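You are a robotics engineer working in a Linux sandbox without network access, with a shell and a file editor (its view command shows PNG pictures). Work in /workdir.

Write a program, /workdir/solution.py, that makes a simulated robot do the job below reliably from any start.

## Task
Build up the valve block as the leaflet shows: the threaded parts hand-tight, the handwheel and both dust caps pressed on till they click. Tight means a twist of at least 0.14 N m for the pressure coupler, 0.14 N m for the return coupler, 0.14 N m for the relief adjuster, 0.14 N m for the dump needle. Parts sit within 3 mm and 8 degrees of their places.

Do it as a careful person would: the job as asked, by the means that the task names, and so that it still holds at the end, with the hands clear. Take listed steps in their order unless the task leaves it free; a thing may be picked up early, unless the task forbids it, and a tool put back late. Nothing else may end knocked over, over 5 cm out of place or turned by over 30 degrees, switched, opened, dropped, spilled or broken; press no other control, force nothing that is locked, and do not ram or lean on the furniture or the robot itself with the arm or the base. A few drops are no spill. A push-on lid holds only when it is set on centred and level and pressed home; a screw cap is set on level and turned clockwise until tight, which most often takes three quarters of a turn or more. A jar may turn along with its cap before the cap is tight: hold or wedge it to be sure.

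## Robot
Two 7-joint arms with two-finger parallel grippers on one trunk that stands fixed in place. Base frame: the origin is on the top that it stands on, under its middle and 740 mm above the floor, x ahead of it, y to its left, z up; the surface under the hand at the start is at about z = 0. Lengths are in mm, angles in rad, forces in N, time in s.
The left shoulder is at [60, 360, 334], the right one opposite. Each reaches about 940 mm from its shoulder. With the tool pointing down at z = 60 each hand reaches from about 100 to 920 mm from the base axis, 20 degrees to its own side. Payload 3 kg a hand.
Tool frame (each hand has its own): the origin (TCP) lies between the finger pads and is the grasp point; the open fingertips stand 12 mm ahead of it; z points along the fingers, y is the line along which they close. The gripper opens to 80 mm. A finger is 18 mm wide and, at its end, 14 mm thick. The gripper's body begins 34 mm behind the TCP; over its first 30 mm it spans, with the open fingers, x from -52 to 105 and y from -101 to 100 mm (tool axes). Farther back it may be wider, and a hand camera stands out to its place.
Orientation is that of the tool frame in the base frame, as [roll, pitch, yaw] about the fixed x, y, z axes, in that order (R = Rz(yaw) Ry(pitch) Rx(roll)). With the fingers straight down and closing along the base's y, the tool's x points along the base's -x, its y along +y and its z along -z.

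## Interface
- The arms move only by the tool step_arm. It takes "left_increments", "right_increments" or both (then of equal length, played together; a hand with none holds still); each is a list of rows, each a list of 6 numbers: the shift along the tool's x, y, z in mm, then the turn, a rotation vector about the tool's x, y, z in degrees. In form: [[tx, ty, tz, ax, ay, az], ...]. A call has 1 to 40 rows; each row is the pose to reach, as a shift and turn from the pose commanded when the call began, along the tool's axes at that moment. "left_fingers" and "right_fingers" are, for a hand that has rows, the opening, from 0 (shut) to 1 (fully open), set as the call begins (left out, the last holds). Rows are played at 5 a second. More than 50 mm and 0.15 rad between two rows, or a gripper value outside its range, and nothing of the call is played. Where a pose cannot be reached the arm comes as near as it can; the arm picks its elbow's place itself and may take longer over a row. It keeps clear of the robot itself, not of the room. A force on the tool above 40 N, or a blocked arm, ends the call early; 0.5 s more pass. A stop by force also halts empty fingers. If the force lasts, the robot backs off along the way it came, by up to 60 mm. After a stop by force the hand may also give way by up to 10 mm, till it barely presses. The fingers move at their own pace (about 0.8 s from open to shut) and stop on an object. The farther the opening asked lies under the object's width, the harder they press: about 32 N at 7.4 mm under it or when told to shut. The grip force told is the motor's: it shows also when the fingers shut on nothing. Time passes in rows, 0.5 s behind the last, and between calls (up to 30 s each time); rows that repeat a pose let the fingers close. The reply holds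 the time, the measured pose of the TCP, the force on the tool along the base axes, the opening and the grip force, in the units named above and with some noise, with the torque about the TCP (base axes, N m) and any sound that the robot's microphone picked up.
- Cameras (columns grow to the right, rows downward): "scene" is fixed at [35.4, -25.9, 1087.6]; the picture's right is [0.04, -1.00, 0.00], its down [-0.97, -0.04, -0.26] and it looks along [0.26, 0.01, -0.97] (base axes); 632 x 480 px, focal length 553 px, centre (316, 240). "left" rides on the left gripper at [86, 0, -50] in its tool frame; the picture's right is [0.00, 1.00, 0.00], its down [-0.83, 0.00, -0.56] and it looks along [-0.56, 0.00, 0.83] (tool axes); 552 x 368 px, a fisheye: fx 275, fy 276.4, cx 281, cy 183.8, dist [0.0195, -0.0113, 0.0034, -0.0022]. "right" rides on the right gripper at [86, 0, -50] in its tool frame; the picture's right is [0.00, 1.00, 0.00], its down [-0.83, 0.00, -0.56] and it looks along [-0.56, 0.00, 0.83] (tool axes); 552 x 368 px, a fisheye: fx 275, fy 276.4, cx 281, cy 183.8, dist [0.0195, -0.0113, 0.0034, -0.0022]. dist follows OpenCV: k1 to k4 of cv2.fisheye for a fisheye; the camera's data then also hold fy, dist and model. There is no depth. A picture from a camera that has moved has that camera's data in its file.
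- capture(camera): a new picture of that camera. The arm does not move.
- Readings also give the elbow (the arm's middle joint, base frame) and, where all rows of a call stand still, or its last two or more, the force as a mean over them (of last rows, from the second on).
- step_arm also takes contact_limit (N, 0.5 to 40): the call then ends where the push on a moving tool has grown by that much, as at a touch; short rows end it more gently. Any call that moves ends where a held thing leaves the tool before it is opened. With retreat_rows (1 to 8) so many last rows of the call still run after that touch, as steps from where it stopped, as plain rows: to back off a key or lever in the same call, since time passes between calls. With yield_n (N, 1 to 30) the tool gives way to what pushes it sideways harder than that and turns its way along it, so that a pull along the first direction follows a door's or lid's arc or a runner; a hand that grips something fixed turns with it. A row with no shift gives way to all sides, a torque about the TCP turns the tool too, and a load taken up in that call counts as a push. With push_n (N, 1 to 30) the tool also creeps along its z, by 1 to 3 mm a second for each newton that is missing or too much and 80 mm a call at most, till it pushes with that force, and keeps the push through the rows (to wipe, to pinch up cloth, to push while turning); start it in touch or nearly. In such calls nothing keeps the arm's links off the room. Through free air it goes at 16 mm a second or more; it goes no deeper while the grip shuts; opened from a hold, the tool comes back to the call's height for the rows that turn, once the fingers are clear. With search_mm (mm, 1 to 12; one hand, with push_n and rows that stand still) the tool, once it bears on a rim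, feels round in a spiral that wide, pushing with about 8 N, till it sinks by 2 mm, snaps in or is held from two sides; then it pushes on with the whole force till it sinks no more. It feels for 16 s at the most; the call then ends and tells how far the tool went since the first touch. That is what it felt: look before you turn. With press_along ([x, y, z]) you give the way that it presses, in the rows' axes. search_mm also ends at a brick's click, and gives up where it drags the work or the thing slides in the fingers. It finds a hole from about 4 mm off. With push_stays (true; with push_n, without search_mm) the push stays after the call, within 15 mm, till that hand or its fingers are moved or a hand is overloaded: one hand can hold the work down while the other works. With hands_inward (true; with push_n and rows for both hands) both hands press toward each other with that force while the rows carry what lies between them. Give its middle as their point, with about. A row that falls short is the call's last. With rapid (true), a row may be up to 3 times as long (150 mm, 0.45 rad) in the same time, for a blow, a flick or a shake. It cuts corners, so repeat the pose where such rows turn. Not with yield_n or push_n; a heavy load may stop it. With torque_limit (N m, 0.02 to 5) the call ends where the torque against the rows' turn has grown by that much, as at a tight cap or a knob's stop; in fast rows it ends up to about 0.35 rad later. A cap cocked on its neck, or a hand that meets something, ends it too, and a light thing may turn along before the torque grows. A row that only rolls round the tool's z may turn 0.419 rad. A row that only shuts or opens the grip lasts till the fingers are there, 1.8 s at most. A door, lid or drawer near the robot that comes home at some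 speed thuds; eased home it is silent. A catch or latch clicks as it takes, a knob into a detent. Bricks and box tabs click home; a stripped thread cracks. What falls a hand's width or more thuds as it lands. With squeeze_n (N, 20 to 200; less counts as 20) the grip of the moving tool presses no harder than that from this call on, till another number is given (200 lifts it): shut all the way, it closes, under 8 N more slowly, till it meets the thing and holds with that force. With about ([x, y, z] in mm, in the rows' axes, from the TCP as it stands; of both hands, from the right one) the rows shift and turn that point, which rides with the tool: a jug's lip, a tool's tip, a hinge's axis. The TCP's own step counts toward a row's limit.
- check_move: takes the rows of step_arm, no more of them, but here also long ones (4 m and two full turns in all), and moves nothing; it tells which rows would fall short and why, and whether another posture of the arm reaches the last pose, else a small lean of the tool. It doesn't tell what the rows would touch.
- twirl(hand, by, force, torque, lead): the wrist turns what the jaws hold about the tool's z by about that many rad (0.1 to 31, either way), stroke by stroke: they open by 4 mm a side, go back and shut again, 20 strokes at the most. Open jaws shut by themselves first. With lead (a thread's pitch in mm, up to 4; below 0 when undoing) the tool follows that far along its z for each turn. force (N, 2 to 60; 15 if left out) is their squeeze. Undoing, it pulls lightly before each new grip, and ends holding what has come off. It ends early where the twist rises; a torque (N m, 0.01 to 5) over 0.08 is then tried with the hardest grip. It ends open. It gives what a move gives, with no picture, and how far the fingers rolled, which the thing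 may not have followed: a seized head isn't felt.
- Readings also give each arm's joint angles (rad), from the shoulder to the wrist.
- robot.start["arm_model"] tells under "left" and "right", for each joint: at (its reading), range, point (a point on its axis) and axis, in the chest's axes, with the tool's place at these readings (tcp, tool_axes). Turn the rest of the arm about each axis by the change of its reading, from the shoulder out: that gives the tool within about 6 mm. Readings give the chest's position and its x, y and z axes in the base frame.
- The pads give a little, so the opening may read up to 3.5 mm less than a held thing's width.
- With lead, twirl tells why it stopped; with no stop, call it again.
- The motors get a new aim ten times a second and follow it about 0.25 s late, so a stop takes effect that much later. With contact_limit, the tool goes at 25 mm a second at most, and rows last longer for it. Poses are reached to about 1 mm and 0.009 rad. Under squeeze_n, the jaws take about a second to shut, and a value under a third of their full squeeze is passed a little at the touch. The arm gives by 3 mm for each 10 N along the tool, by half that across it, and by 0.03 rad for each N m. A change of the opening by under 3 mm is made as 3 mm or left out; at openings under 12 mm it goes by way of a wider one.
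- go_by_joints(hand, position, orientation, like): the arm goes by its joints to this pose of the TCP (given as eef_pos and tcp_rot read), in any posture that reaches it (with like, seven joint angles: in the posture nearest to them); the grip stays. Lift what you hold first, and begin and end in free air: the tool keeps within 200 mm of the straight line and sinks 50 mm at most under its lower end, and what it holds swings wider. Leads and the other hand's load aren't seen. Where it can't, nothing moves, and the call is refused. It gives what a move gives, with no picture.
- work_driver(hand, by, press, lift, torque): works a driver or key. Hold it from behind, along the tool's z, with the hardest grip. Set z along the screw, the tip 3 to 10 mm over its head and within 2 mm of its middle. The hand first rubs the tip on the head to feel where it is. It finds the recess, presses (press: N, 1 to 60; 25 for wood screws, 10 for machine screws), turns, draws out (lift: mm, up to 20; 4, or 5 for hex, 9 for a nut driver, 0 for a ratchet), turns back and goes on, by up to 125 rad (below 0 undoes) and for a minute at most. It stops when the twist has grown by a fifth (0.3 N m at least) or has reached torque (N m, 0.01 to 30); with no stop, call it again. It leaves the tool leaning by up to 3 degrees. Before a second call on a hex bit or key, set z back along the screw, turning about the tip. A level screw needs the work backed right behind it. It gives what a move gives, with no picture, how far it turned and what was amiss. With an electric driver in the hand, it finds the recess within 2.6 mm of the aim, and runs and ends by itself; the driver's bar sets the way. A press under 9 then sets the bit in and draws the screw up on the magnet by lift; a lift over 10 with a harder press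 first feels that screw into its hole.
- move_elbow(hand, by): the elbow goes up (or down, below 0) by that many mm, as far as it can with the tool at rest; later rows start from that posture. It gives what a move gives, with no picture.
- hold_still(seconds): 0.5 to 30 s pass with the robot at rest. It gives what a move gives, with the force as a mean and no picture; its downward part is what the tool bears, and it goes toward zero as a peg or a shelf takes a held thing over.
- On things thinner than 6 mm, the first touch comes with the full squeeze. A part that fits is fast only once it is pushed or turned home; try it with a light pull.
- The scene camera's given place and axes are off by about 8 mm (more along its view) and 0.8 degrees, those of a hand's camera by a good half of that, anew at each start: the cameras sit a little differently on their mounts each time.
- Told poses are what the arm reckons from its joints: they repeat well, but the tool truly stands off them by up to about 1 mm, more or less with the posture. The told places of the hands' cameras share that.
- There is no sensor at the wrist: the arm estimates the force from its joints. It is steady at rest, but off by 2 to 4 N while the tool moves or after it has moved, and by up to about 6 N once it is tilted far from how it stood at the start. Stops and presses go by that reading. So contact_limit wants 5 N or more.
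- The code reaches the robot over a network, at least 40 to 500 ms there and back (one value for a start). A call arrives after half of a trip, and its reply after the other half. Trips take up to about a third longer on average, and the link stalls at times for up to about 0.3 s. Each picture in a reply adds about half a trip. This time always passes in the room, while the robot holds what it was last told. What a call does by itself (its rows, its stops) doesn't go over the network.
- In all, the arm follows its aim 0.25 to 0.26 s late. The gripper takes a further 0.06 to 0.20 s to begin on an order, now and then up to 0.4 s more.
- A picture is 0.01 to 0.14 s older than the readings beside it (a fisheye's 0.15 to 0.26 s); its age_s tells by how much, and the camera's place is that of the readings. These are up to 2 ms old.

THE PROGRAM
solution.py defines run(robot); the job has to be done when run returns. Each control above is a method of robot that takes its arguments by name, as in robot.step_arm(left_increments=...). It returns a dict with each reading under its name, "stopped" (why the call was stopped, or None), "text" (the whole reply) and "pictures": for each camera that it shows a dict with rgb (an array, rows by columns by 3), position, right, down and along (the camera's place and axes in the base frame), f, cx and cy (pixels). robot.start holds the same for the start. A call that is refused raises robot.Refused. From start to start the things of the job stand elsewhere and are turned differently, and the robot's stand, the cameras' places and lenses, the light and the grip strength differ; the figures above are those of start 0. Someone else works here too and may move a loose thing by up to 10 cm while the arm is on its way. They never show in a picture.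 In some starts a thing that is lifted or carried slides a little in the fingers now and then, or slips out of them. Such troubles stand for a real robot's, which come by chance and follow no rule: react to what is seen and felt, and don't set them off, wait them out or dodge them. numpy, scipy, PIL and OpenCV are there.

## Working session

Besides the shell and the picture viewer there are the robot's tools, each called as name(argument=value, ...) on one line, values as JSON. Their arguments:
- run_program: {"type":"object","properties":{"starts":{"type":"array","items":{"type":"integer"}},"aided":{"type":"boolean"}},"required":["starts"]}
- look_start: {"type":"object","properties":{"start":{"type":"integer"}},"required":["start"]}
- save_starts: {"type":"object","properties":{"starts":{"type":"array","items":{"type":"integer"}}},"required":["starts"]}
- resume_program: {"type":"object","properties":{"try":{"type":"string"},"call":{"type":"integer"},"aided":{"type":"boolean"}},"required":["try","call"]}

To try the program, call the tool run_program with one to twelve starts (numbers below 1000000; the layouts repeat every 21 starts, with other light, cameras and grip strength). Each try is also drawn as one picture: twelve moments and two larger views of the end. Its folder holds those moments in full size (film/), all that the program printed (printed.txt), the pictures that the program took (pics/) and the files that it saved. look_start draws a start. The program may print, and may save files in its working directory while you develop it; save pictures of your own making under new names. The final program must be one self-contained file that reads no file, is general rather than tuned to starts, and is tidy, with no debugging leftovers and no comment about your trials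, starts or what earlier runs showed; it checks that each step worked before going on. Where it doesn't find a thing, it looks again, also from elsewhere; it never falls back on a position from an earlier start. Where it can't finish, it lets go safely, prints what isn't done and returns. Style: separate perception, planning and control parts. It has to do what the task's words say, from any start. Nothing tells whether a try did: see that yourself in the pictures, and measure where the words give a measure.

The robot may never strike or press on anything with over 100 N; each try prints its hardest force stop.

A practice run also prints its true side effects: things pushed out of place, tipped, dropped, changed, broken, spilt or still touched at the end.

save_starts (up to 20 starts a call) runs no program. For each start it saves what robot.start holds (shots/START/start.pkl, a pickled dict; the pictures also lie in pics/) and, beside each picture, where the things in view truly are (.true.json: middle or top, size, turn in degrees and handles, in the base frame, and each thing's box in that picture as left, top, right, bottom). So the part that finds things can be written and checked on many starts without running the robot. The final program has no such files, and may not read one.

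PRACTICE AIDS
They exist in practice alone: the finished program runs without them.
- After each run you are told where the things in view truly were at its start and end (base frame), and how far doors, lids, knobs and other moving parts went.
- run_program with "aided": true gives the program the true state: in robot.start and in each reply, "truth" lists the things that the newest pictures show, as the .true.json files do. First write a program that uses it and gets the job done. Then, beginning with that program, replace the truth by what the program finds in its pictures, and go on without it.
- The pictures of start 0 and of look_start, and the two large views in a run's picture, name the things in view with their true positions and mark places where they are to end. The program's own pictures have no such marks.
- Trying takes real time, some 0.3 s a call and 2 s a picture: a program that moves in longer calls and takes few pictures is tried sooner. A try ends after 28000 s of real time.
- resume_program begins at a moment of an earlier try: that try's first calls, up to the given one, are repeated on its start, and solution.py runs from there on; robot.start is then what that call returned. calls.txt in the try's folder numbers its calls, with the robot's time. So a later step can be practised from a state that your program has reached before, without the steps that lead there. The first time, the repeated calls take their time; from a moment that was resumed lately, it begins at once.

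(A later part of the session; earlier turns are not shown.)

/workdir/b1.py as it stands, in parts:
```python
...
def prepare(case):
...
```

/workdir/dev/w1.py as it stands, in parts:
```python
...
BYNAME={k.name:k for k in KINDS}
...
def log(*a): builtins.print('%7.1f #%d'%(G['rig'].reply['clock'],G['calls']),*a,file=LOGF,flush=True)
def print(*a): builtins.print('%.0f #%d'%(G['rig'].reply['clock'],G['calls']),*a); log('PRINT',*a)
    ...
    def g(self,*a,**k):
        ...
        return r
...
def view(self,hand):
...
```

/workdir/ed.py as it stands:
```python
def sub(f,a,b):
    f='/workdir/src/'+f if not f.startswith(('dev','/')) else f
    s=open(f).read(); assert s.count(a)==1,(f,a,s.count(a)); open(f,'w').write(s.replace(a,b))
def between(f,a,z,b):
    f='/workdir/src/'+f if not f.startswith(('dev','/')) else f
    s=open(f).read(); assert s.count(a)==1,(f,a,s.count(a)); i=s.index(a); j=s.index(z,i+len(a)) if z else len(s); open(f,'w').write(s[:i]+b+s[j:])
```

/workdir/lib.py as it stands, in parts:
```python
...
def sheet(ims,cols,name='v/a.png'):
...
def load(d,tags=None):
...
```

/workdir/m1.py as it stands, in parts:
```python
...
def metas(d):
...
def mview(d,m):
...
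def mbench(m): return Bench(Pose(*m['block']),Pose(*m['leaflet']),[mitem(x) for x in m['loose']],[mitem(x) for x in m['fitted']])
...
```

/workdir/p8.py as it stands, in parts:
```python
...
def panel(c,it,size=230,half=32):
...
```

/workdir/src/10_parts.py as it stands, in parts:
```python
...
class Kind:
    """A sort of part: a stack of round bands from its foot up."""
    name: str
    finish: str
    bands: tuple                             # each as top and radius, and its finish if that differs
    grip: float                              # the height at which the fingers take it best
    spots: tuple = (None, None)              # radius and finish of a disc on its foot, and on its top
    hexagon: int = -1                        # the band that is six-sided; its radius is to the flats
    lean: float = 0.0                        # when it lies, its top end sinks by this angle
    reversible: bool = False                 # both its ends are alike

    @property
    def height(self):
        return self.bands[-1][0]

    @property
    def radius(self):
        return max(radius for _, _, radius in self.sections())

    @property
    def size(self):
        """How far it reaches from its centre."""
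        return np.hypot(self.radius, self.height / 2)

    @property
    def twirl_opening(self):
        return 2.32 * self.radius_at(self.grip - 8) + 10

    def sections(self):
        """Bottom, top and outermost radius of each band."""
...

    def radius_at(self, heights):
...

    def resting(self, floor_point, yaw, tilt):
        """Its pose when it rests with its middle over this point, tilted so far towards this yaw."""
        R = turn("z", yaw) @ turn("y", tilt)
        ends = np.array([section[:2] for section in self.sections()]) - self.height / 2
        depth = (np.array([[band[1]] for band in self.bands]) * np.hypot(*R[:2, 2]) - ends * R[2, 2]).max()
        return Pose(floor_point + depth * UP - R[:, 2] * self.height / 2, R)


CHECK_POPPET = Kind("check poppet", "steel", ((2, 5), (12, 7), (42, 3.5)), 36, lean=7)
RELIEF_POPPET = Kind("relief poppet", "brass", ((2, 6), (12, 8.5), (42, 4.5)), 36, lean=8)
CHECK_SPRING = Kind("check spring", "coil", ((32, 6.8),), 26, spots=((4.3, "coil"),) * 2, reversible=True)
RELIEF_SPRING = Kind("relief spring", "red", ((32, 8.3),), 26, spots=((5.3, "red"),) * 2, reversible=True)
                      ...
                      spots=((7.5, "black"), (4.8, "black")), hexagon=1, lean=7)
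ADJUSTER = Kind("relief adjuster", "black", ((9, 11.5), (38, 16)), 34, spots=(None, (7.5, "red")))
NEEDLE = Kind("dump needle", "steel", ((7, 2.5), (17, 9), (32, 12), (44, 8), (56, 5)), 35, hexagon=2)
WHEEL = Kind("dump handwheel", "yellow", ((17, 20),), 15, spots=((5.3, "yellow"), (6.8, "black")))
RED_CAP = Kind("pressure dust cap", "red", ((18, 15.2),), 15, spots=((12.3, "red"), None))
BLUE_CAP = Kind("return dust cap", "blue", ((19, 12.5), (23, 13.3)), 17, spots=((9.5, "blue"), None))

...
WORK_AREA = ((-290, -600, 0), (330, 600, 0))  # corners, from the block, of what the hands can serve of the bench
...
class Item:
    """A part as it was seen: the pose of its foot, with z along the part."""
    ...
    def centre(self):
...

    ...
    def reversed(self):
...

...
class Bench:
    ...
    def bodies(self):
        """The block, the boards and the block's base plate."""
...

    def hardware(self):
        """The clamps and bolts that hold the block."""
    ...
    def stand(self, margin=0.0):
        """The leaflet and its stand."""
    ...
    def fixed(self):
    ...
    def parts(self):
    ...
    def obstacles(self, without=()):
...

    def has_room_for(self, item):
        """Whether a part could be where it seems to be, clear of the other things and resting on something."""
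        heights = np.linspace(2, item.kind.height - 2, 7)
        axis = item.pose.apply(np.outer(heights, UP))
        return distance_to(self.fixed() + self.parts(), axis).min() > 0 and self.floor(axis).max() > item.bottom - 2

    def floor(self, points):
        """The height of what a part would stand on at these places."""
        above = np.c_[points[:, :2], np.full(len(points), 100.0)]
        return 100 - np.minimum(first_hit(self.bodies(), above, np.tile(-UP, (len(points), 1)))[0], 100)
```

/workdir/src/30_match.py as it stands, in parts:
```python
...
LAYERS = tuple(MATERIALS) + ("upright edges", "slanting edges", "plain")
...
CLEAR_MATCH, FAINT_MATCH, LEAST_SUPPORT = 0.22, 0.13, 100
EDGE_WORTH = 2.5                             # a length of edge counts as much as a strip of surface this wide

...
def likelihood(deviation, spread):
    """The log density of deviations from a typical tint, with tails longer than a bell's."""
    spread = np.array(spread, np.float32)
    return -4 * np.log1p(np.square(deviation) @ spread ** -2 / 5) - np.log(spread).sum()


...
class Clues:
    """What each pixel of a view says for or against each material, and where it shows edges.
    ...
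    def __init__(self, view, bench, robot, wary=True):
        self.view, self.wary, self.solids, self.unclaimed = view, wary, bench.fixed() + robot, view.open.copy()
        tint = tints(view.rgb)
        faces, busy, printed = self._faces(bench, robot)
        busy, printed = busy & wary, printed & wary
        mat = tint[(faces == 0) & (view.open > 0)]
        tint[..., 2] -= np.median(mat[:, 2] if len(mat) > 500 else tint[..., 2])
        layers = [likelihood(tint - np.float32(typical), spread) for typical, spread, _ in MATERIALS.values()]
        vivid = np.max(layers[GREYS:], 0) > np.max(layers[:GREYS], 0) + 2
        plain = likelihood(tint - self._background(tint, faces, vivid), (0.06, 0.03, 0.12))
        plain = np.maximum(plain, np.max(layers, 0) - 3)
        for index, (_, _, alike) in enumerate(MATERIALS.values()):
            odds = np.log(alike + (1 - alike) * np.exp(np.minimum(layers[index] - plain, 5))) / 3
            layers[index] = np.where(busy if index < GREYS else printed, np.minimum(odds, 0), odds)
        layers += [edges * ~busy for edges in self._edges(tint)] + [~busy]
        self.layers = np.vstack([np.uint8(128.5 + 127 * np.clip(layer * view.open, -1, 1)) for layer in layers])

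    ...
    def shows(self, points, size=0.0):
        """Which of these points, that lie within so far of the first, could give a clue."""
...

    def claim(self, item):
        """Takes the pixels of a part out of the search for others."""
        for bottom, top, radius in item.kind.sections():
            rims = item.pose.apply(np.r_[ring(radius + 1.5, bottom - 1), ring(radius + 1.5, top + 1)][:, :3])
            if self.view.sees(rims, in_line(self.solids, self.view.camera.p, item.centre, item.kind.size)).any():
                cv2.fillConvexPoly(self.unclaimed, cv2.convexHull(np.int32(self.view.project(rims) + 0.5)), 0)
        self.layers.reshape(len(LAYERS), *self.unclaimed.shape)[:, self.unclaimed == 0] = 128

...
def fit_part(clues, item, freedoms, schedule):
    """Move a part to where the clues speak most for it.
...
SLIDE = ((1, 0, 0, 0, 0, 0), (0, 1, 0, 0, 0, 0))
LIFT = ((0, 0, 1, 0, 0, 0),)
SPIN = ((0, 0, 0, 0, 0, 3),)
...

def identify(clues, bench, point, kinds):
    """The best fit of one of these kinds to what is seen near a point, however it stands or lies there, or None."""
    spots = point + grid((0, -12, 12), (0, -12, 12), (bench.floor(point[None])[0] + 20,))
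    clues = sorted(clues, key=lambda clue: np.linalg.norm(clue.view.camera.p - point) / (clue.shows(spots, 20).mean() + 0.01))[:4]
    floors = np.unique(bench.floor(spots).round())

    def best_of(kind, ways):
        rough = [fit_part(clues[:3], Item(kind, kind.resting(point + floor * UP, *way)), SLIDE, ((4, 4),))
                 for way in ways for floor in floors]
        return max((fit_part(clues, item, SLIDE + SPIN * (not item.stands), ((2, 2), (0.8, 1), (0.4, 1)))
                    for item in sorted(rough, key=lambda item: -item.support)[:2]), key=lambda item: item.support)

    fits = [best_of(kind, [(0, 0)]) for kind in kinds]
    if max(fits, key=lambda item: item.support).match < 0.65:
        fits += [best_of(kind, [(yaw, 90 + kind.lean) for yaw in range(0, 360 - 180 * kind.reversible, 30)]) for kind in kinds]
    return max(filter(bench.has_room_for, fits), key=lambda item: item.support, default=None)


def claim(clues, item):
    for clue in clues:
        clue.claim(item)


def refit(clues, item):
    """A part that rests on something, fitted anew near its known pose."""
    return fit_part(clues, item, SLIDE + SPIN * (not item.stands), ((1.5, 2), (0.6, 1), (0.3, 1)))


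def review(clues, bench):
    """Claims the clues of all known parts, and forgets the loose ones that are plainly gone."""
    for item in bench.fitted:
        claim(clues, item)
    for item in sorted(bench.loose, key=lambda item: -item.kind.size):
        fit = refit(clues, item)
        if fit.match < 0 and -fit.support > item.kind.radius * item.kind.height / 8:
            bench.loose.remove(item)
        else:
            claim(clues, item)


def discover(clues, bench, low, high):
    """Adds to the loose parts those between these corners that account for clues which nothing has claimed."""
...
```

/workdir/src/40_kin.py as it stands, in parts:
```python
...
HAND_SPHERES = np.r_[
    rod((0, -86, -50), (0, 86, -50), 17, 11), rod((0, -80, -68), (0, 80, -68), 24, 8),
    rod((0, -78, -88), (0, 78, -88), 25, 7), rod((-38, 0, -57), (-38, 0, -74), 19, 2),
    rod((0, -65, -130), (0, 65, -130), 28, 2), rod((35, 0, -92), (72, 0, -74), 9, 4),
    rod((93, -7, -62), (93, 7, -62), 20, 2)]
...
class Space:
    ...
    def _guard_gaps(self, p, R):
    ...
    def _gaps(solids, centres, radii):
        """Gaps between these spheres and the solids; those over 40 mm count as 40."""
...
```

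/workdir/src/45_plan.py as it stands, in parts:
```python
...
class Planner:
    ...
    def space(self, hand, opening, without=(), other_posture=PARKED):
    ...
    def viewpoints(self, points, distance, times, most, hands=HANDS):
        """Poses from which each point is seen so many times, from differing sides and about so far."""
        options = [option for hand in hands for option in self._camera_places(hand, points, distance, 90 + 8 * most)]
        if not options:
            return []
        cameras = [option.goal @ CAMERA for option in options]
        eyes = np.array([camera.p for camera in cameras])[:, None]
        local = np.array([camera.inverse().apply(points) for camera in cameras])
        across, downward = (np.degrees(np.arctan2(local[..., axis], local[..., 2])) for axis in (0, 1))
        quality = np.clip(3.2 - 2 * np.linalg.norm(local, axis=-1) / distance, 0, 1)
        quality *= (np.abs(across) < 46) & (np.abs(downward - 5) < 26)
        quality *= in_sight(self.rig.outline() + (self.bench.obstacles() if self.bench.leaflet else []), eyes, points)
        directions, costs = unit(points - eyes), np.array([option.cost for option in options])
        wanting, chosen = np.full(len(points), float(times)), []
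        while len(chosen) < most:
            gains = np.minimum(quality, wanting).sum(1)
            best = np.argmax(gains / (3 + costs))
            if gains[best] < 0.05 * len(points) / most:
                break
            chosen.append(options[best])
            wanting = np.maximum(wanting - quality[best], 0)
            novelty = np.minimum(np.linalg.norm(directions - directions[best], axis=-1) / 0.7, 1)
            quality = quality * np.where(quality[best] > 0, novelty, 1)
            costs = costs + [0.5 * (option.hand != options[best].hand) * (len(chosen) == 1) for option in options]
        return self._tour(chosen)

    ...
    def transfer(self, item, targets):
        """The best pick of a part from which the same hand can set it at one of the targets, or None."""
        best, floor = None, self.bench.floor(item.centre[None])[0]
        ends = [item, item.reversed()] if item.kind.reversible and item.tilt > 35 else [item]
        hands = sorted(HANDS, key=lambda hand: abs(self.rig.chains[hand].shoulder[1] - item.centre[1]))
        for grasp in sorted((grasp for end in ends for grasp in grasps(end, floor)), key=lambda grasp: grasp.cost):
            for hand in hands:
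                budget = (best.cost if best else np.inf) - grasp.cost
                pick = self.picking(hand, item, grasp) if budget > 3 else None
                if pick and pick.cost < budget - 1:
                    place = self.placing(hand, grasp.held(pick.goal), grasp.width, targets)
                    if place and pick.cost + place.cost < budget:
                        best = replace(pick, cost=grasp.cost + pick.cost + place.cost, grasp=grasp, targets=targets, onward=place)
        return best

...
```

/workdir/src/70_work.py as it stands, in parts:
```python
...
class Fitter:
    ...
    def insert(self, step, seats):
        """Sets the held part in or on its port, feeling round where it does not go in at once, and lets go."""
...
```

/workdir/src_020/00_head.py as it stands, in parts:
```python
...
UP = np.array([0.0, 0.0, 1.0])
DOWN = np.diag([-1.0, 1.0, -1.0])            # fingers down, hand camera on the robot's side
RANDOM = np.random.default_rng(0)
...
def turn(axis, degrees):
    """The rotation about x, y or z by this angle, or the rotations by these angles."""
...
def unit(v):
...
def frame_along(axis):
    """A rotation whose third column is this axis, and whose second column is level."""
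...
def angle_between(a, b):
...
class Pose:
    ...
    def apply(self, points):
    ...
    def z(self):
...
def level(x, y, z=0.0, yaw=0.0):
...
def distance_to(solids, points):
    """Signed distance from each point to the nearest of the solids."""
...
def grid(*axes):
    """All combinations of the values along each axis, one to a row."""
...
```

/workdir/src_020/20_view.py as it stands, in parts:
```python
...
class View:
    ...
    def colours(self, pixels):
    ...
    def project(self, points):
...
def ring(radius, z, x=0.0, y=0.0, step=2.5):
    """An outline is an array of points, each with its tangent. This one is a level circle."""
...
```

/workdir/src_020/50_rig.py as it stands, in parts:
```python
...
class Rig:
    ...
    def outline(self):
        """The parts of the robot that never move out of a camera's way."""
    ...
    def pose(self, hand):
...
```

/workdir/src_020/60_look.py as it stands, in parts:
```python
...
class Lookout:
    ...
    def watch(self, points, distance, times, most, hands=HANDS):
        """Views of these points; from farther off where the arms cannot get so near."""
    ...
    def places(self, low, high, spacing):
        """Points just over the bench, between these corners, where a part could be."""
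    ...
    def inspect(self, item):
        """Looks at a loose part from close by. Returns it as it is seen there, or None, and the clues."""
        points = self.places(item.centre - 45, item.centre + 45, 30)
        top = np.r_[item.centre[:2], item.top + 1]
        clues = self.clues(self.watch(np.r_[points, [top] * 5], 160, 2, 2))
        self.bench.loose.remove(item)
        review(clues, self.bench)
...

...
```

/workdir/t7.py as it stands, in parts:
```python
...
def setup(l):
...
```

View /workdir/v/a.png

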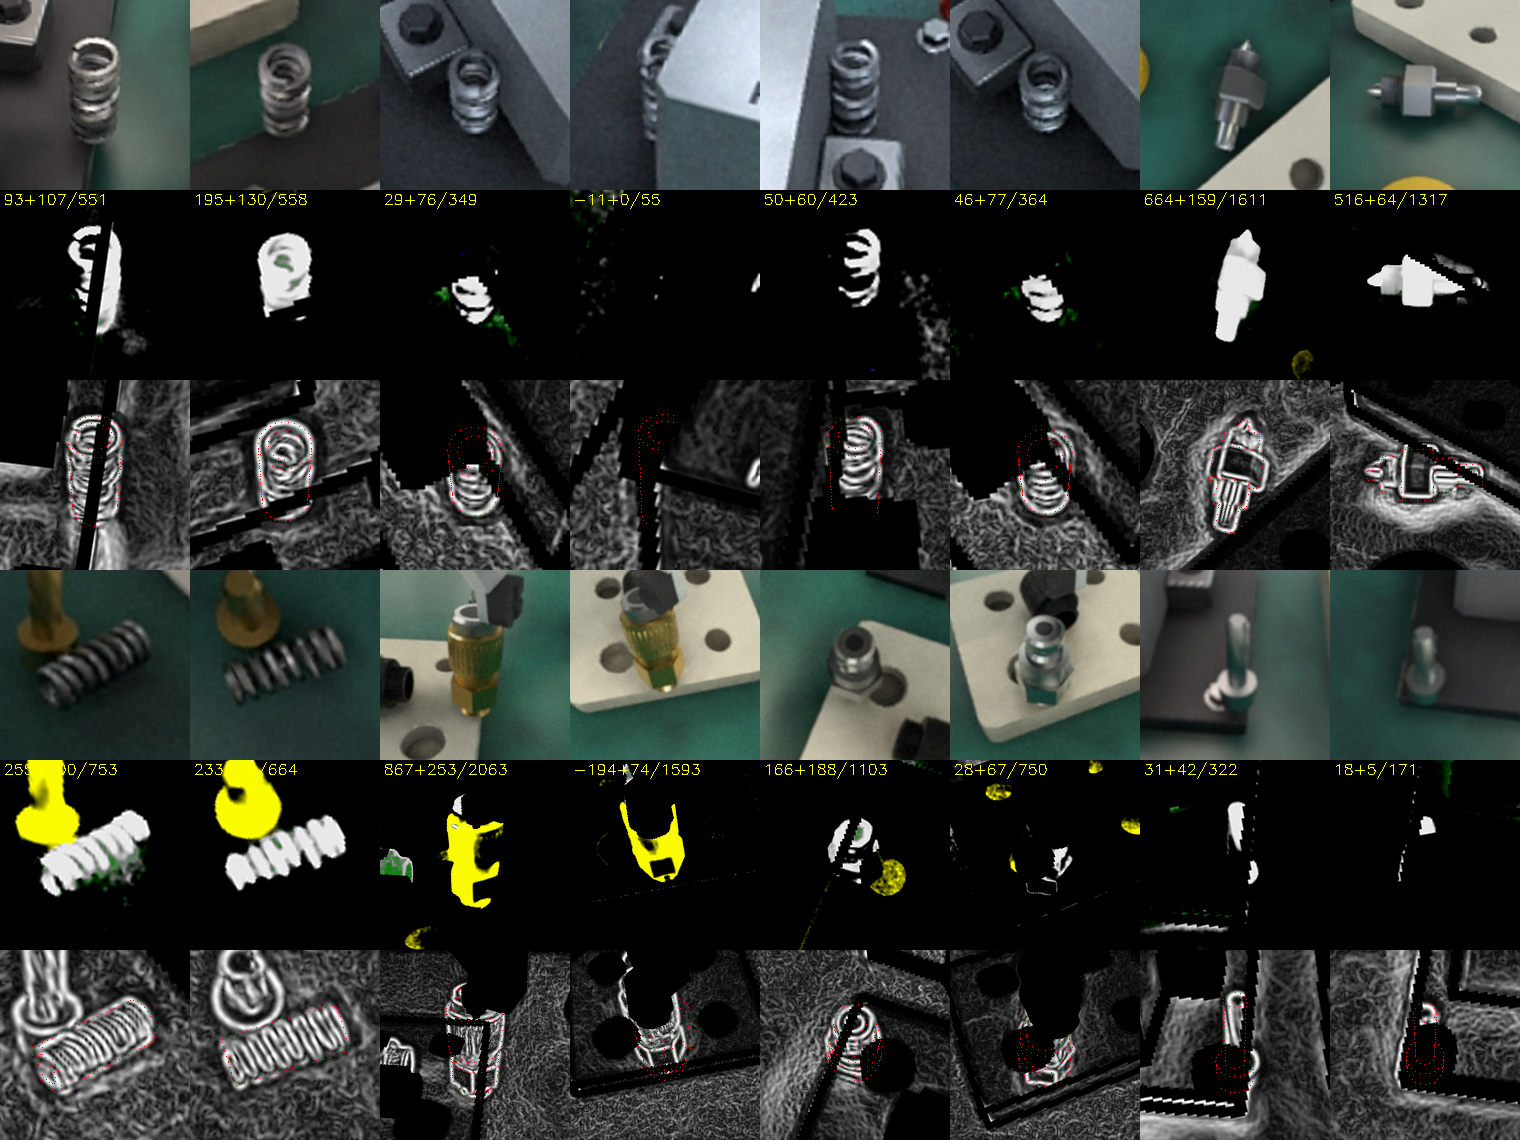

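```bash
cd /workdir && cat > /tmp/e.py <<'E'
import sys; sys.path.insert(0,'/workdir')
from ed import *
between('10_parts.py','''    def has_room_for''','''    def floor(self''','''    def has_room_for(self, item):
        """Whether a part could be where it seems to be, clear of the other things and resting on something."""
        axis = item.pose.apply(np.outer(np.linspace(2, item.kind.height - 2, 7), UP))
        solids = self.bodies() + self.hardware()[:1] + self.stand() + self.parts()
        return distance_to(solids, axis).min() > 0 and self.floor_under(item) > item.bottom - 2

    def props(self, item):
        """Whether there is something that a part touches and could lean on."""
        rims = np.vstack([ring(radius, z) for bottom, top, radius in item.kind.sections() for z in np.linspace(bottom, top, 4)])
        rims = item.pose.apply(rims[:, :3])
        return distance_to(self.fixed() + self.parts(), rims[rims[:, 2] > rims[:, 2].min() + 5]).min() < 2.5

    def floor_under(self, item):
        """The height of the highest face under a part that it may rest on."""
        ends = item.pose.apply(np.outer((0, 0.5, 1), UP) * item.kind.height)
        floors = self.floor((ends[:, None] + grid((-5, 0, 5), (-5, 0, 5), (0,))).reshape(-1, 3))
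        return floors[floors < item.bottom + 4].max(initial=0)

''')
sub('10_parts.py','''spots=(None, (7.5, "red")))''','''spots=((9, "black"), (7.5, "red")))''')
sub('10_parts.py','''    @property
    def top(self):
        """The height of its highest point, or a little more."""
        return self.centre[2] + abs(self.pose.z[2]) * self.kind.height / 2 + np.hypot(*self.pose.z[:2]) * self.kind.radius

    @property
    def bottom(self):
        return 2 * self.centre[2] - self.top
''','''    @property
    def top(self):
        return self.centre[2] + self.kind.depth(-self.pose.z)

    @property
    def bottom(self):
        return self.centre[2] - self.kind.depth(self.pose.z)
''')
between('10_parts.py','''    def resting(self''','''

CHECK_POPPET =''','''    def depth(self, axis):
        """How far it reaches down from its centre when its axis points this way."""
        ends = np.array([section[:2] for section in self.sections()]) - self.height / 2
        return (np.array([[band[1]] for band in self.bands]) * np.hypot(*axis[:2]) - ends * axis[2]).max()

    def resting(self, floor_point, yaw, tilt):
        """Its pose when it rests with its middle over this point, tilted so far towards this yaw."""
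        R = turn("z", yaw) @ turn("y", tilt)
        return Pose(floor_point + self.depth(R[:, 2]) * UP - R[:, 2] * self.height / 2, R)
''')
sub('45_plan.py','''self.bench.floor(item.centre[None])[0]''','''self.bench.floor_under(item)''')
between('30_match.py','''def identify(''','''def claim(''','''def identify(clues, bench, point, kinds):
    """The best fit of one of these kinds to what is seen near a point, however it rests there, or None."""
    spots = point + grid((0, -12, 12), (0, -12, 12), (bench.floor(point[None])[0] + 20,))
    clues = sorted(clues, key=lambda clue: np.linalg.norm(clue.view.camera.p - point) / (clue.shows(spots, 20).mean() + 0.01))[:4]
    floors, missing, fits = np.unique(bench.floor(spots).round()), bench.missing(), {}

    def attempt(kind, yaws, tilts, credit):
        """Fits a kind in these attitudes. The credit tells how far its support counts against that of others."""
        rough = [fit_part(clues[:3], Item(kind, kind.resting(point + floor * UP, yaw, tilt)), SLIDE, ((4, 4),))
                 for yaw, tilt, floor in product(yaws, tilts, floors)]
        for item in sorted(rough, key=lambda item: -item.support)[:3]:
            leaning = not item.stands and abs(item.tilt - 90) > 12
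            item = fit_leaning(clues, item) if leaning else refit(clues, item, ((2, 2), (0.8, 1), (0.4, 1)))
            if bench.has_room_for(item) and (not leaning or bench.props(item)):
                fits[item] = item.support * credit * (1 if kind in missing else 0.75)

    def match():
        return max(fits, key=fits.get).match if fits else 0

    for kind in kinds:
        attempt(kind, [0], [0], 1)
        if kind.radius_at(kind.height) > 8 and not kind.reversible:
            attempt(kind, [0], [180], 0.975)
    if match() < 0.8:
        for kind in kinds:
            attempt(kind, range(0, 360 - 180 * kind.reversible, 30), [90 + kind.lean], 1)
    if match() < 0.55 and distance_to(bench.fixed() + bench.parts(), spots - 12 * UP).min() < 20:
        for kind in set(kinds) & set(missing):
            attempt(kind, range(0, 360, 30), [55, 125][:2 - kind.reversible], 0.85)
    return max(fits, key=fits.get, default=None)


''')
between('30_match.py','''def refit(''','''def review(''','''def refit(clues, item, schedule=((1.5, 2), (0.6, 1), (0.3, 1))):
    """A part that rests on something, fitted anew near its known pose."""
    return fit_part(clues, item, SLIDE + SPIN * (not item.stands), schedule)


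def fit_leaning(clues, item):
    """A part that may be at any height and angle, fitted near a rough pose."""
    tips = np.c_[np.zeros((2, 3)), 3 * frame_along(item.pose.z).T[:2]]
    return fit_part(clues, item, np.r_[SLIDE, LIFT, tips], [(size, 1) for size in (3, 3, 2, 1.2, 0.6)])


''')
sub('45_plan.py','''(self.bench.obstacles() if self.bench.leaflet else [])''','''(self.bench.obstacles(self.bench.loose) if self.bench.leaflet else [])''')
sub('60_look.py','''        points = self.places(item.centre - 45, item.centre + 45, 30)
        top = np.r_[item.centre[:2], item.top + 1]
        clues = self.clues(self.watch(np.r_[points, [top] * 5], 160, 2, 2))
''','''        body = item.pose.apply(grid((-5, 5), (-5, 5), np.linspace(5, item.kind.height, 3)))
        clues = self.clues(self.watch(np.r_[self.places(item.centre - 45, item.centre + 45, 30), body], 160, 2, 2))
''')
E
python /tmp/e.py;  time OMP_NUM_THREADS=1 python b2.py
```

```text
1 024_start11 return dust cap [341.0, -36.0, 72.0] 0 -> TILT m0.66 e0.6 tilt180
7 024_start11 pressure coupler [231.0, -207.0, 57.0] 0 -> TILT m0.36 e2.8 tilt180
8 024_start11 return coupler [240.0, -181.0, 52.0] 0 -> ok m0.25 e0.9 tilt0
13 024_start11 check poppet [355.0, 67.0, 31.0] 0 -> ok m0.30 e0.4 tilt0
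57 024_start37 dump needle [256.0, -352.0, 34.0] 90 -> ok m0.28 e2.2 tilt90
59 024_start37 check spring [414.0, -49.0, 7.0] 90 -> KIND relief poppet m0.52 e21.4 tilt0
80 020_start1 check spring [264.0, 50.0, 26.0] 0 -> NONE m0.00 e99.0 tilt0
81 020_start1 check spring [264.0, 50.0, 26.0] 0 -> ok m0.26 e0.9 tilt0
89 020_start1 relief adjuster [375.0, -197.0, 24.0] 137 -> FAR m0.67 e3.9 tilt146
90 020_start1 relief adjuster [375.0, -197.0, 24.0] 137 -> FAR m0.68 e3.2 tilt145
122 020_start14 return dust cap [134.0, -496.0, 12.0] 0 -> TILT m0.76 e1.0 tilt180
134 020_start16 pressure dust cap [184.0, -352.0, 9.0] 0 -> TILT m0.79 e0.4 tilt180
163 020_start20 check poppet [187.0, 448.0, 21.0] 0 -> ok m0.29 e1.3 tilt0
227 022_start16 pressure dust cap [184.0, -352.0, 9.0] 0 -> TILT m0.79 e0.4 tilt180
228 022_start16 pressure dust cap [153.0, -287.0, 9.0] 0 -> TILT m0.78 e0.9 tilt180
255 022_start6 check poppet [355.0, 130.0, 31.0] 0 -> ok m0.27 e1.6 tilt0
294 bad 10 cpu 0.54
check poppet 39 [0.27 0.39 0.43 0.53] err 0.54
relief poppet 27 [0.53 0.6  0.64 0.73] err 0.61
check spring 35 [0.26 0.53 0.55 0.61] err 0.60
relief spring 22 [0.33 0.67 0.77 0.81] err 0.70
pressure coupler 26 [0.49 0.59 0.6  0.69] err 0.80
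return coupler 26 [0.25 0.37 0.41 0.57] err 0.66
relief adjuster 25 [0.34 0.63 0.65 0.74] err 0.57
dump needle 23 [0.28 0.43 0.47 0.53] err 0.85
dump handwheel 25 [0.77 0.83 0.84 0.86] err 0.87
pressure dust cap 20 [0.82 0.85 0.86 0.88] err 0.60
return dust cap 16 [0.78 0.83 0.85 0.87] err 0.73
real	1m24.289s
user	2m45.366s
sys	0m0.910s
```

```bash
cd /workdir && cat > b4.py <<'E'
from b1 import *
C=pickle.load(open('cases.pkl','rb')); ims=[]
for name in ('pressure dust cap','return dust cap'):
  out=[]
  for i,c in enumerate(C):
    t=c[2]
    if t['name']!=name or 5<t['tilt']<175: continue
    V,B,p,k=prepare(c); clues=[Clues(v,B,RIG.outline()) for v in V]; review(clues,B)
    up=refit(clues,Item(k,level(*p[:2],round(p[2]-k.height/2)))); dn=refit(clues,up.reversed())
    r=k.spots[0][0]; top=level(*up.centre[:2],up.top); dark=[]
    for v in V:
        b=[np.log(v.colours(v.project(top.apply(ring(x,0)[:,:3]))).sum(1)+30) for x in (r-1.7,r+1.3)]
        dark.append(np.median(b[1]-b[0]))
    out.append((t['tilt'],round(float(dn.support/up.support),3),np.round(dark,2).tolist(),i))
    if i in (1,122,134,228): ims+=[panel(c,dn,190,k.size*1.5) for c in clues]
  print(name); print(*sorted(out),sep='\n')
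sheet(ims,8)
E
OMP_NUM_THREADS=1 python b4.py | tr '\n' ' ' | sed 's/np.float32//g'
```

```text
Traceback (most recent call last):
  File "/workdir/b4.py", line 13, in <module>
    dark.append(np.median(b[1]-b[0]))
                          ~~~~^~~~~
ValueError: operands could not be broadcast together with shapes (34,) (26,) 
```

View /workdir/v/a.png

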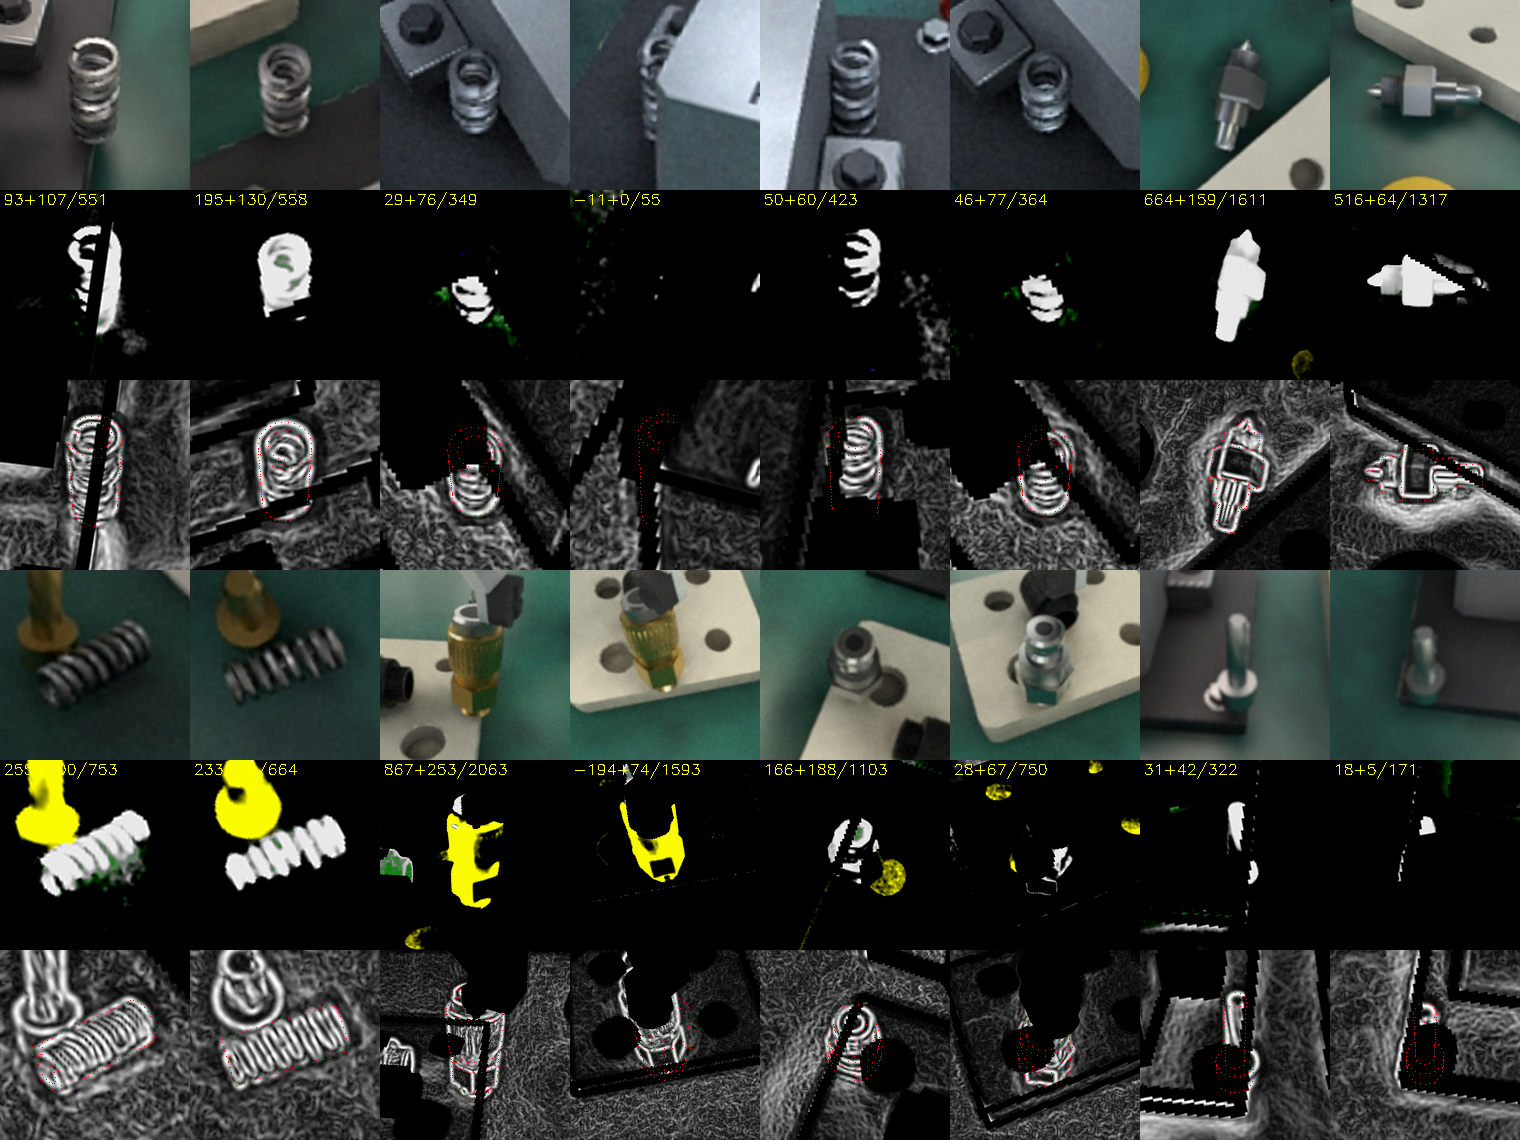

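```bash
cd /workdir && sed -i 's/top.apply(ring(x,0)\[:,:3\])/top.apply(x*ring(1,0,step=0.2)[:,:3])/' b4.py && OMP_NUM_THREADS=1 python b4.py | tr '\n' ' ' | sed 's/np.float32//g; s/\([0-9]\.[0-9][0-9]\)[0-9]\{4,\}/\1/g'
```

```text
pressure dust cap (0, 1.003, [-0.02, -0.01], 202) (0, 1.004, [-0.01, -0.00], 174) (0, 1.007, [-0.01, -0.00], 0) (0, 1.009, [-0.00, -0.00], 121) (0, 1.011, [0.00, 0.0], 24) (0, 1.012, [-0.01, -0.0], 148) (0, 1.012, [-0.01, 0.00], 42) (0, 1.012, [-0.0, -0.00], 265) (0, 1.013, [-0.00, -0.01], 278) (0, 1.014, [-0.02, -0.01], 106) (0, 1.015, [-0.01, -0.03], 61) (0, 1.016, [-0.01, -0.01], 292) (0, 1.016, [-0.0, -0.01], 38) (0, 1.016, [0.00, -0.02], 243) (0, 1.017, [-0.02, -0.01], 4) (0, 1.02, [-0.03, -0.0], 188) (0, 1.021, [-0.0, -0.01], 160) (0, 1.026, [-0.00, -0.01], 228) (0, 1.035, [-0.00, 0.00], 227) (0, 1.051, [0.0, 0.0], 134) (180, 1.125, [0.41, 0.31], 28) (180, 1.13, [0.41, 0.37], 64) return dust cap (0, 0.974, [-0.00, -0.01], 25) (0, 0.983, [-0.00, -0.00], 107) (0, 0.989, [0.0, 0.00], 175) (0, 0.99, [-0.03, -0.00], 5) (0, 0.991, [-0.01, -0.01], 203) (0, 0.992, [0.0, -0.00], 244) (0, 0.995, [-0.0, -0.00], 50) (0, 0.996, [-0.00, -0.00], 189) (0, 0.998, [-0.01, -0.0], 29) (0, 1.002, [-0.01, -0.00], 293) (0, 1.004, [-0.01, -0.01], 161) (0, 1.007, [-0.00, -0.02], 279) (0, 1.015, [-0.01, -0.00], 62) (0, 1.036, [-0.02, 0.02], 1) (0, 1.066, [-0.01, -0.00], 122) (180, 1.35, [0.75, 0.69], 39) 
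```

```bash
cd /workdir && cat > /tmp/e.py <<'E'
import sys; sys.path.insert(0,'/workdir')
from ed import *
sub('10_parts.py','''    reversible: bool = False                 # both its ends are alike
''','''    reversible: bool = False                 # both its ends are alike
    hollow: bool = False                     # its ends differ in little more than the hollow in its foot
''')
sub('10_parts.py','''spots=((12.3, "red"), None))''','''spots=((12.3, "red"), None), hollow=True)''')
sub('10_parts.py','''spots=((9.5, "blue"), None))''','''spots=((9.5, "blue"), None), hollow=True)''')
sub('30_match.py','''def identify(''','''def lacks_hollow(clues, item):
    """Whether the views that face a hollow part's foot show it no darker within its rim than on it."""
    radius, shades = item.kind.spots[0][0], []
    inner, outer = (item.pose.apply(ring(1, 0, step=0.2)[:, :3] * (radius + off)) for off in (-1.7, 1.3))
    for view in (clue.view for clue in clues if angle_between(item.pose.p - clue.view.camera.p, item.pose.z) < 70):
        dark, light = (view.colours(view.project(points)).sum(1) + 30 for points in (inner, outer))
        shades.append(np.median(dark / light))
    return min(shades, default=0) > 0.87


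def identify(''')
sub('30_match.py','''                fits[item] = item.support * credit * (1 if kind in missing else 0.75)
''','''                doubts = (kind not in missing) + (kind.hollow and lacks_hollow(clues, item))
                fits[item] = item.support * credit * 0.75 ** doubts
''')
sub('30_match.py','''[180], 0.975)''','''[180], 0.95)''')
sub('30_match.py','''        layers += [edges * ~busy''','''        coil, gap = LAYERS.index("coil"), int(np.clip(COIL_GAP * view.focal[0] / view.camera.p[2], 2, 7)) | 1
        layers[coil] = cv2.morphologyEx(layers[coil], cv2.MORPH_CLOSE, cv2.getStructuringElement(cv2.MORPH_ELLIPSE, (gap, gap)))
        layers += [edges * ~busy''')
sub('30_match.py','''EDGE_WORTH = 2.5 ''','''COIL_GAP = 4.0                               # the background shows between a spring's turns
EDGE_WORTH = 2.5 ''')
E
python /tmp/e.py;  time OMP_NUM_THREADS=1 python b2.py "'cap' in t['name'] or 'check' in t['name']"
```

```text
13 024_start11 check poppet [355.0, 67.0, 31.0] 0 -> ok m0.30 e0.4 tilt0
59 024_start37 check spring [414.0, -49.0, 7.0] 90 -> KIND relief poppet m0.52 e21.4 tilt0
163 020_start20 check poppet [187.0, 448.0, 21.0] 0 -> ok m0.29 e1.3 tilt0
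255 022_start6 check poppet [355.0, 130.0, 31.0] 0 -> ok m0.27 e1.6 tilt0
117 bad 1 cpu 0.58
check poppet 39 [0.27 0.39 0.43 0.53] err 0.54
check spring 36 [0.32 0.56 0.57 0.63] err 0.59
pressure dust cap 23 [0.82 0.85 0.86 0.88] err 0.60
return dust cap 18 [0.74 0.82 0.84 0.87] err 0.75
real	0m36.472s
user	1m10.587s
sys	0m0.340s
```

```bash
cd /workdir && cat > b5.py <<'E'
from m1 import *
from multiprocessing import Pool
def one(d):
    M=metas(d); S=[m for m in M if m['step'] is None and not m['tag'].startswith('/drop') and m['tag'] in('/find_fixtures','/survey')]
    last=[m for m in S if m['tag']=='/survey'][-1]; mounts={m['hand']:m['mount'] for m in S}; B=mbench(last); B.loose=[]
    S=[m for m in S if m['leaflet']]; V=[mview(d,dict(m,mount=mounts[m['hand']])) for m in S]; T={}
    for m in S:
        for t in m['truth']:
            if t['name'] in BYNAME: T[t['name'],round(t['centre'][0]/9),round(t['centre'][1]/9)]=t
    t0=time.process_time(); clues=[Clues(v,B,RIG.outline()) for v in V]; discover(clues,B,*(B.block.p+WORK_AREA)); out=[]
    for it in B.loose:
        t=min(T.values(),key=lambda t:np.linalg.norm(it.centre-t['centre'])); e=np.linalg.norm(it.centre-t['centre'])
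        if t['name']!=it.kind.name or e>4 or abs(t['tilt']-it.tilt)>9 or it.match<0.3: out.append(f"{it.kind.name} {it.centre.round()} t{it.tilt:.0f} m{it.match:.2f} vs {t['name']} e{e:.0f} t{t['tilt']}")
    return d[5:],len(V),len(B.loose),[k.name for k in B.missing()],out,round(time.process_time()-t0)
if __name__=='__main__':
    for r in Pool(2).map(one,[d for a in sys.argv[1:] for d in sorted(glob.glob('runs/'+a+'*'))],1): print(*r)
E
time OMP_NUM_THREADS=1 python b5.py 020 022 024
```

```text
020_start1 32 13 [] ['check poppet [361. -67.  31.] t0 m0.29 vs check poppet e0 t0', 'check spring [265.  50.  26.] t0 m0.23 vs check spring e1 t0'] 13
020_start10 32 13 [] [] 11
020_start14 32 13 [] ['return coupler [ 168. -284.   28.] t0 m0.29 vs return coupler e0 t0'] 11
020_start16 32 13 [] [] 10
020_start17 27 13 [] [] 9
020_start19 32 13 [] [] 9
020_start20 32 13 [] [] 9
020_start9 30 13 [] [] 11
022_start12 32 13 [] [] 10
022_start13 29 13 [] [] 10
022_start16 32 13 [] [] 9
022_start2 31 13 [] [] 8
022_start4 32 13 [] [] 11
022_start6 32 13 [] [] 10
022_start7 32 13 [] [] 11
022_start8 32 13 [] [] 14
024_start11 32 13 [] ['check poppet [355.  67.  31.] t0 m0.28 vs check poppet e0 t0'] 12
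024_start15 32 13 [] [] 11
024_start18 32 14 [] ['return coupler [ 58. 603.  13.] t97 m0.25 vs check poppet e292 t0', 'check poppet [356.  21.  31.] t0 m0.27 vs check poppet e0 t0'] 11
024_start3 32 13 [] [] 11
024_start37 31 13 [] [] 10
024_start5 32 13 [] [] 11
real	2m3.397s
user	4m1.186s
sys	0m0.780s
```

```bash
cd /workdir && cat > k16.py <<'E'
from t7 import *
rig,bench,plan=setup(16); bench.loose=[i for i in bench.loose if 'cap' in i.kind.name]; it=[i for i in bench.loose if i.kind is RED_CAP][0]
xy=eval(sys.argv[1]); it.pose=level(*xy)
for off in (0,22.3):
  for need in (5,2):
    N=300000; yaw=RANDOM.uniform(-180,180,N); pitch=RANDOM.uniform(-35,65,N); z=RANDOM.uniform(13,30,N); aside=RANDOM.uniform(-14,14,N); side=RANDOM.choice((-1,1),N)
    R=turn('z',yaw)@turn('y',pitch)@DOWN; h=R[:,:,0]*(1,1,0); h=unit(h); P=np.c_[np.tile(xy,(N,1)),z]+R[:,:,1]*(off*side)[:,None]-h*aside[:,None]
    sp=plan.space('left',80 if off else 45,[it]); g=sp._guard_gaps(P,R); k=g>-2; P,R,g,G=P[k],R[k],g[k],np.c_[yaw,pitch,z,aside,side][k]
    ax=np.einsum('nij,nki->nkj',R,it.pose.apply(np.outer(np.arange(0.5,18),UP))[None]-P[:,None]); ln=((abs(ax[...,0])<=8.5)&(ax[...,2]<=11)&(ax[...,2]>-5)).sum(1)
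    k=ln>=need; P,R,g,G,ln=P[k],R[k],g[k],G[k],ln[k]
    C=P[:,None]+sp.tool_spheres[:,:3]@R.swapaxes(1,2); gs=sp._gaps(sp.solids,C,sp.tool_spheres[:,3]); b=len(HAND_SPHERES); hand=gs[:,:b].min(1)+3; fin=gs[:,b:].min(1)
    s=np.minimum(np.minimum(g,hand),fin+2); print('off',off,'need',need)
    for i in np.argsort(-s)[:3]: print('  ',G[i].round(1),'guard %.1f hand %.1f fin %.1f len %d'%(g[i],hand[i],fin[i],ln[i]))
E
OMP_NUM_THREADS=1 python k16.py "(184,-352)"; OMP_NUM_THREADS=1 python k16.py "(170,-320)"
```

```text
off 0 need 5
   [145.6 -30.4  18.4 -10.2  -1. ] guard 3.4 hand 4.9 fin 1.2 len 6
   [145.5 -31.6  19.4 -11.   -1. ] guard 5.2 hand 3.5 fin 1.0 len 5
   [142.2 -30.3  19.9  -9.7  -1. ] guard 2.0 hand 6.6 fin 1.6 len 5
off 0 need 2
   [146.  -32.4  21.5  -9.8   1. ] guard 5.0 hand 4.1 fin 3.2 len 3
   [145.4 -30.8  21.5 -12.1   1. ] guard 5.3 hand 6.7 fin 2.1 len 2
   [141.6 -30.5  20.  -10.9  -1. ] guard 3.1 hand 6.3 fin 0.8 len 4
off 22.3 need 5
   [-144.9  -17.3   16.4   -9.5    1. ] guard 4.0 hand 4.1 fin 3.3 len 7
   [-155.7  -20.2   22.    -8.7    1. ] guard 3.8 hand 4.0 fin 5.9 len 5
   [-145.3  -17.1   16.3   -9.6    1. ] guard 3.8 hand 4.3 fin 3.2 len 6
off 22.3 need 2
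   [-148.1  -20.1   23.6   -9.4    1. ] guard 5.7 hand 5.9 fin 7.5 len 3
   [-146.8  -17.3   19.6  -11.     1. ] guard 4.8 hand 7.2 fin 4.8 len 2
   [-145.6  -21.5   25.9   -5.7    1. ] guard 4.4 hand 5.4 fin 8.2 len 2
off 0 need 5
   [63.1 60.1 25.7  4.5 -1. ] guard 3.9 hand 1.3 fin 6.8 len 5
   [64.4 55.9 19.6  6.2 -1. ] guard 1.3 hand 1.1 fin 3.1 len 9
   [63.1 55.5 19.4  9.1  1. ] guard 3.0 hand 0.9 fin 2.1 len 5
off 0 need 2
   [64.4 57.2 25.7  7.   1. ] guard 3.3 hand 4.4 fin 7.5 len 2
   [63.9 56.4 23.4  7.7 -1. ] guard 3.1 hand 3.1 fin 5.6 len 3
   [64.2 57.5 25.7  6.3 -1. ] guard 2.9 hand 4.0 fin 7.5 len 3
off 22.3 need 5
   [52.2 61.8 24.9  3.8  1. ] guard 2.4 hand -0.7 fin 7.7 len 5
   [51.5 60.1 24.1  3.4  1. ] guard -0.9 hand 0.6 fin 8.1 len 6
   [49.4 61.4 24.   5.1  1. ] guard 4.4 hand -1.1 fin 6.7 len 6
off 22.3 need 2
   [52.8 60.5 26.7  6.1  1. ] guard 1.6 hand 2.7 fin 8.8 len 3
   [50.2 62.6 28.   6.3  1. ] guard 7.3 hand 1.6 fin 8.9 len 2
   [51.2 62.4 27.1  5.2  1. ] guard 5.3 hand 0.8 fin 8.6 len 3
```

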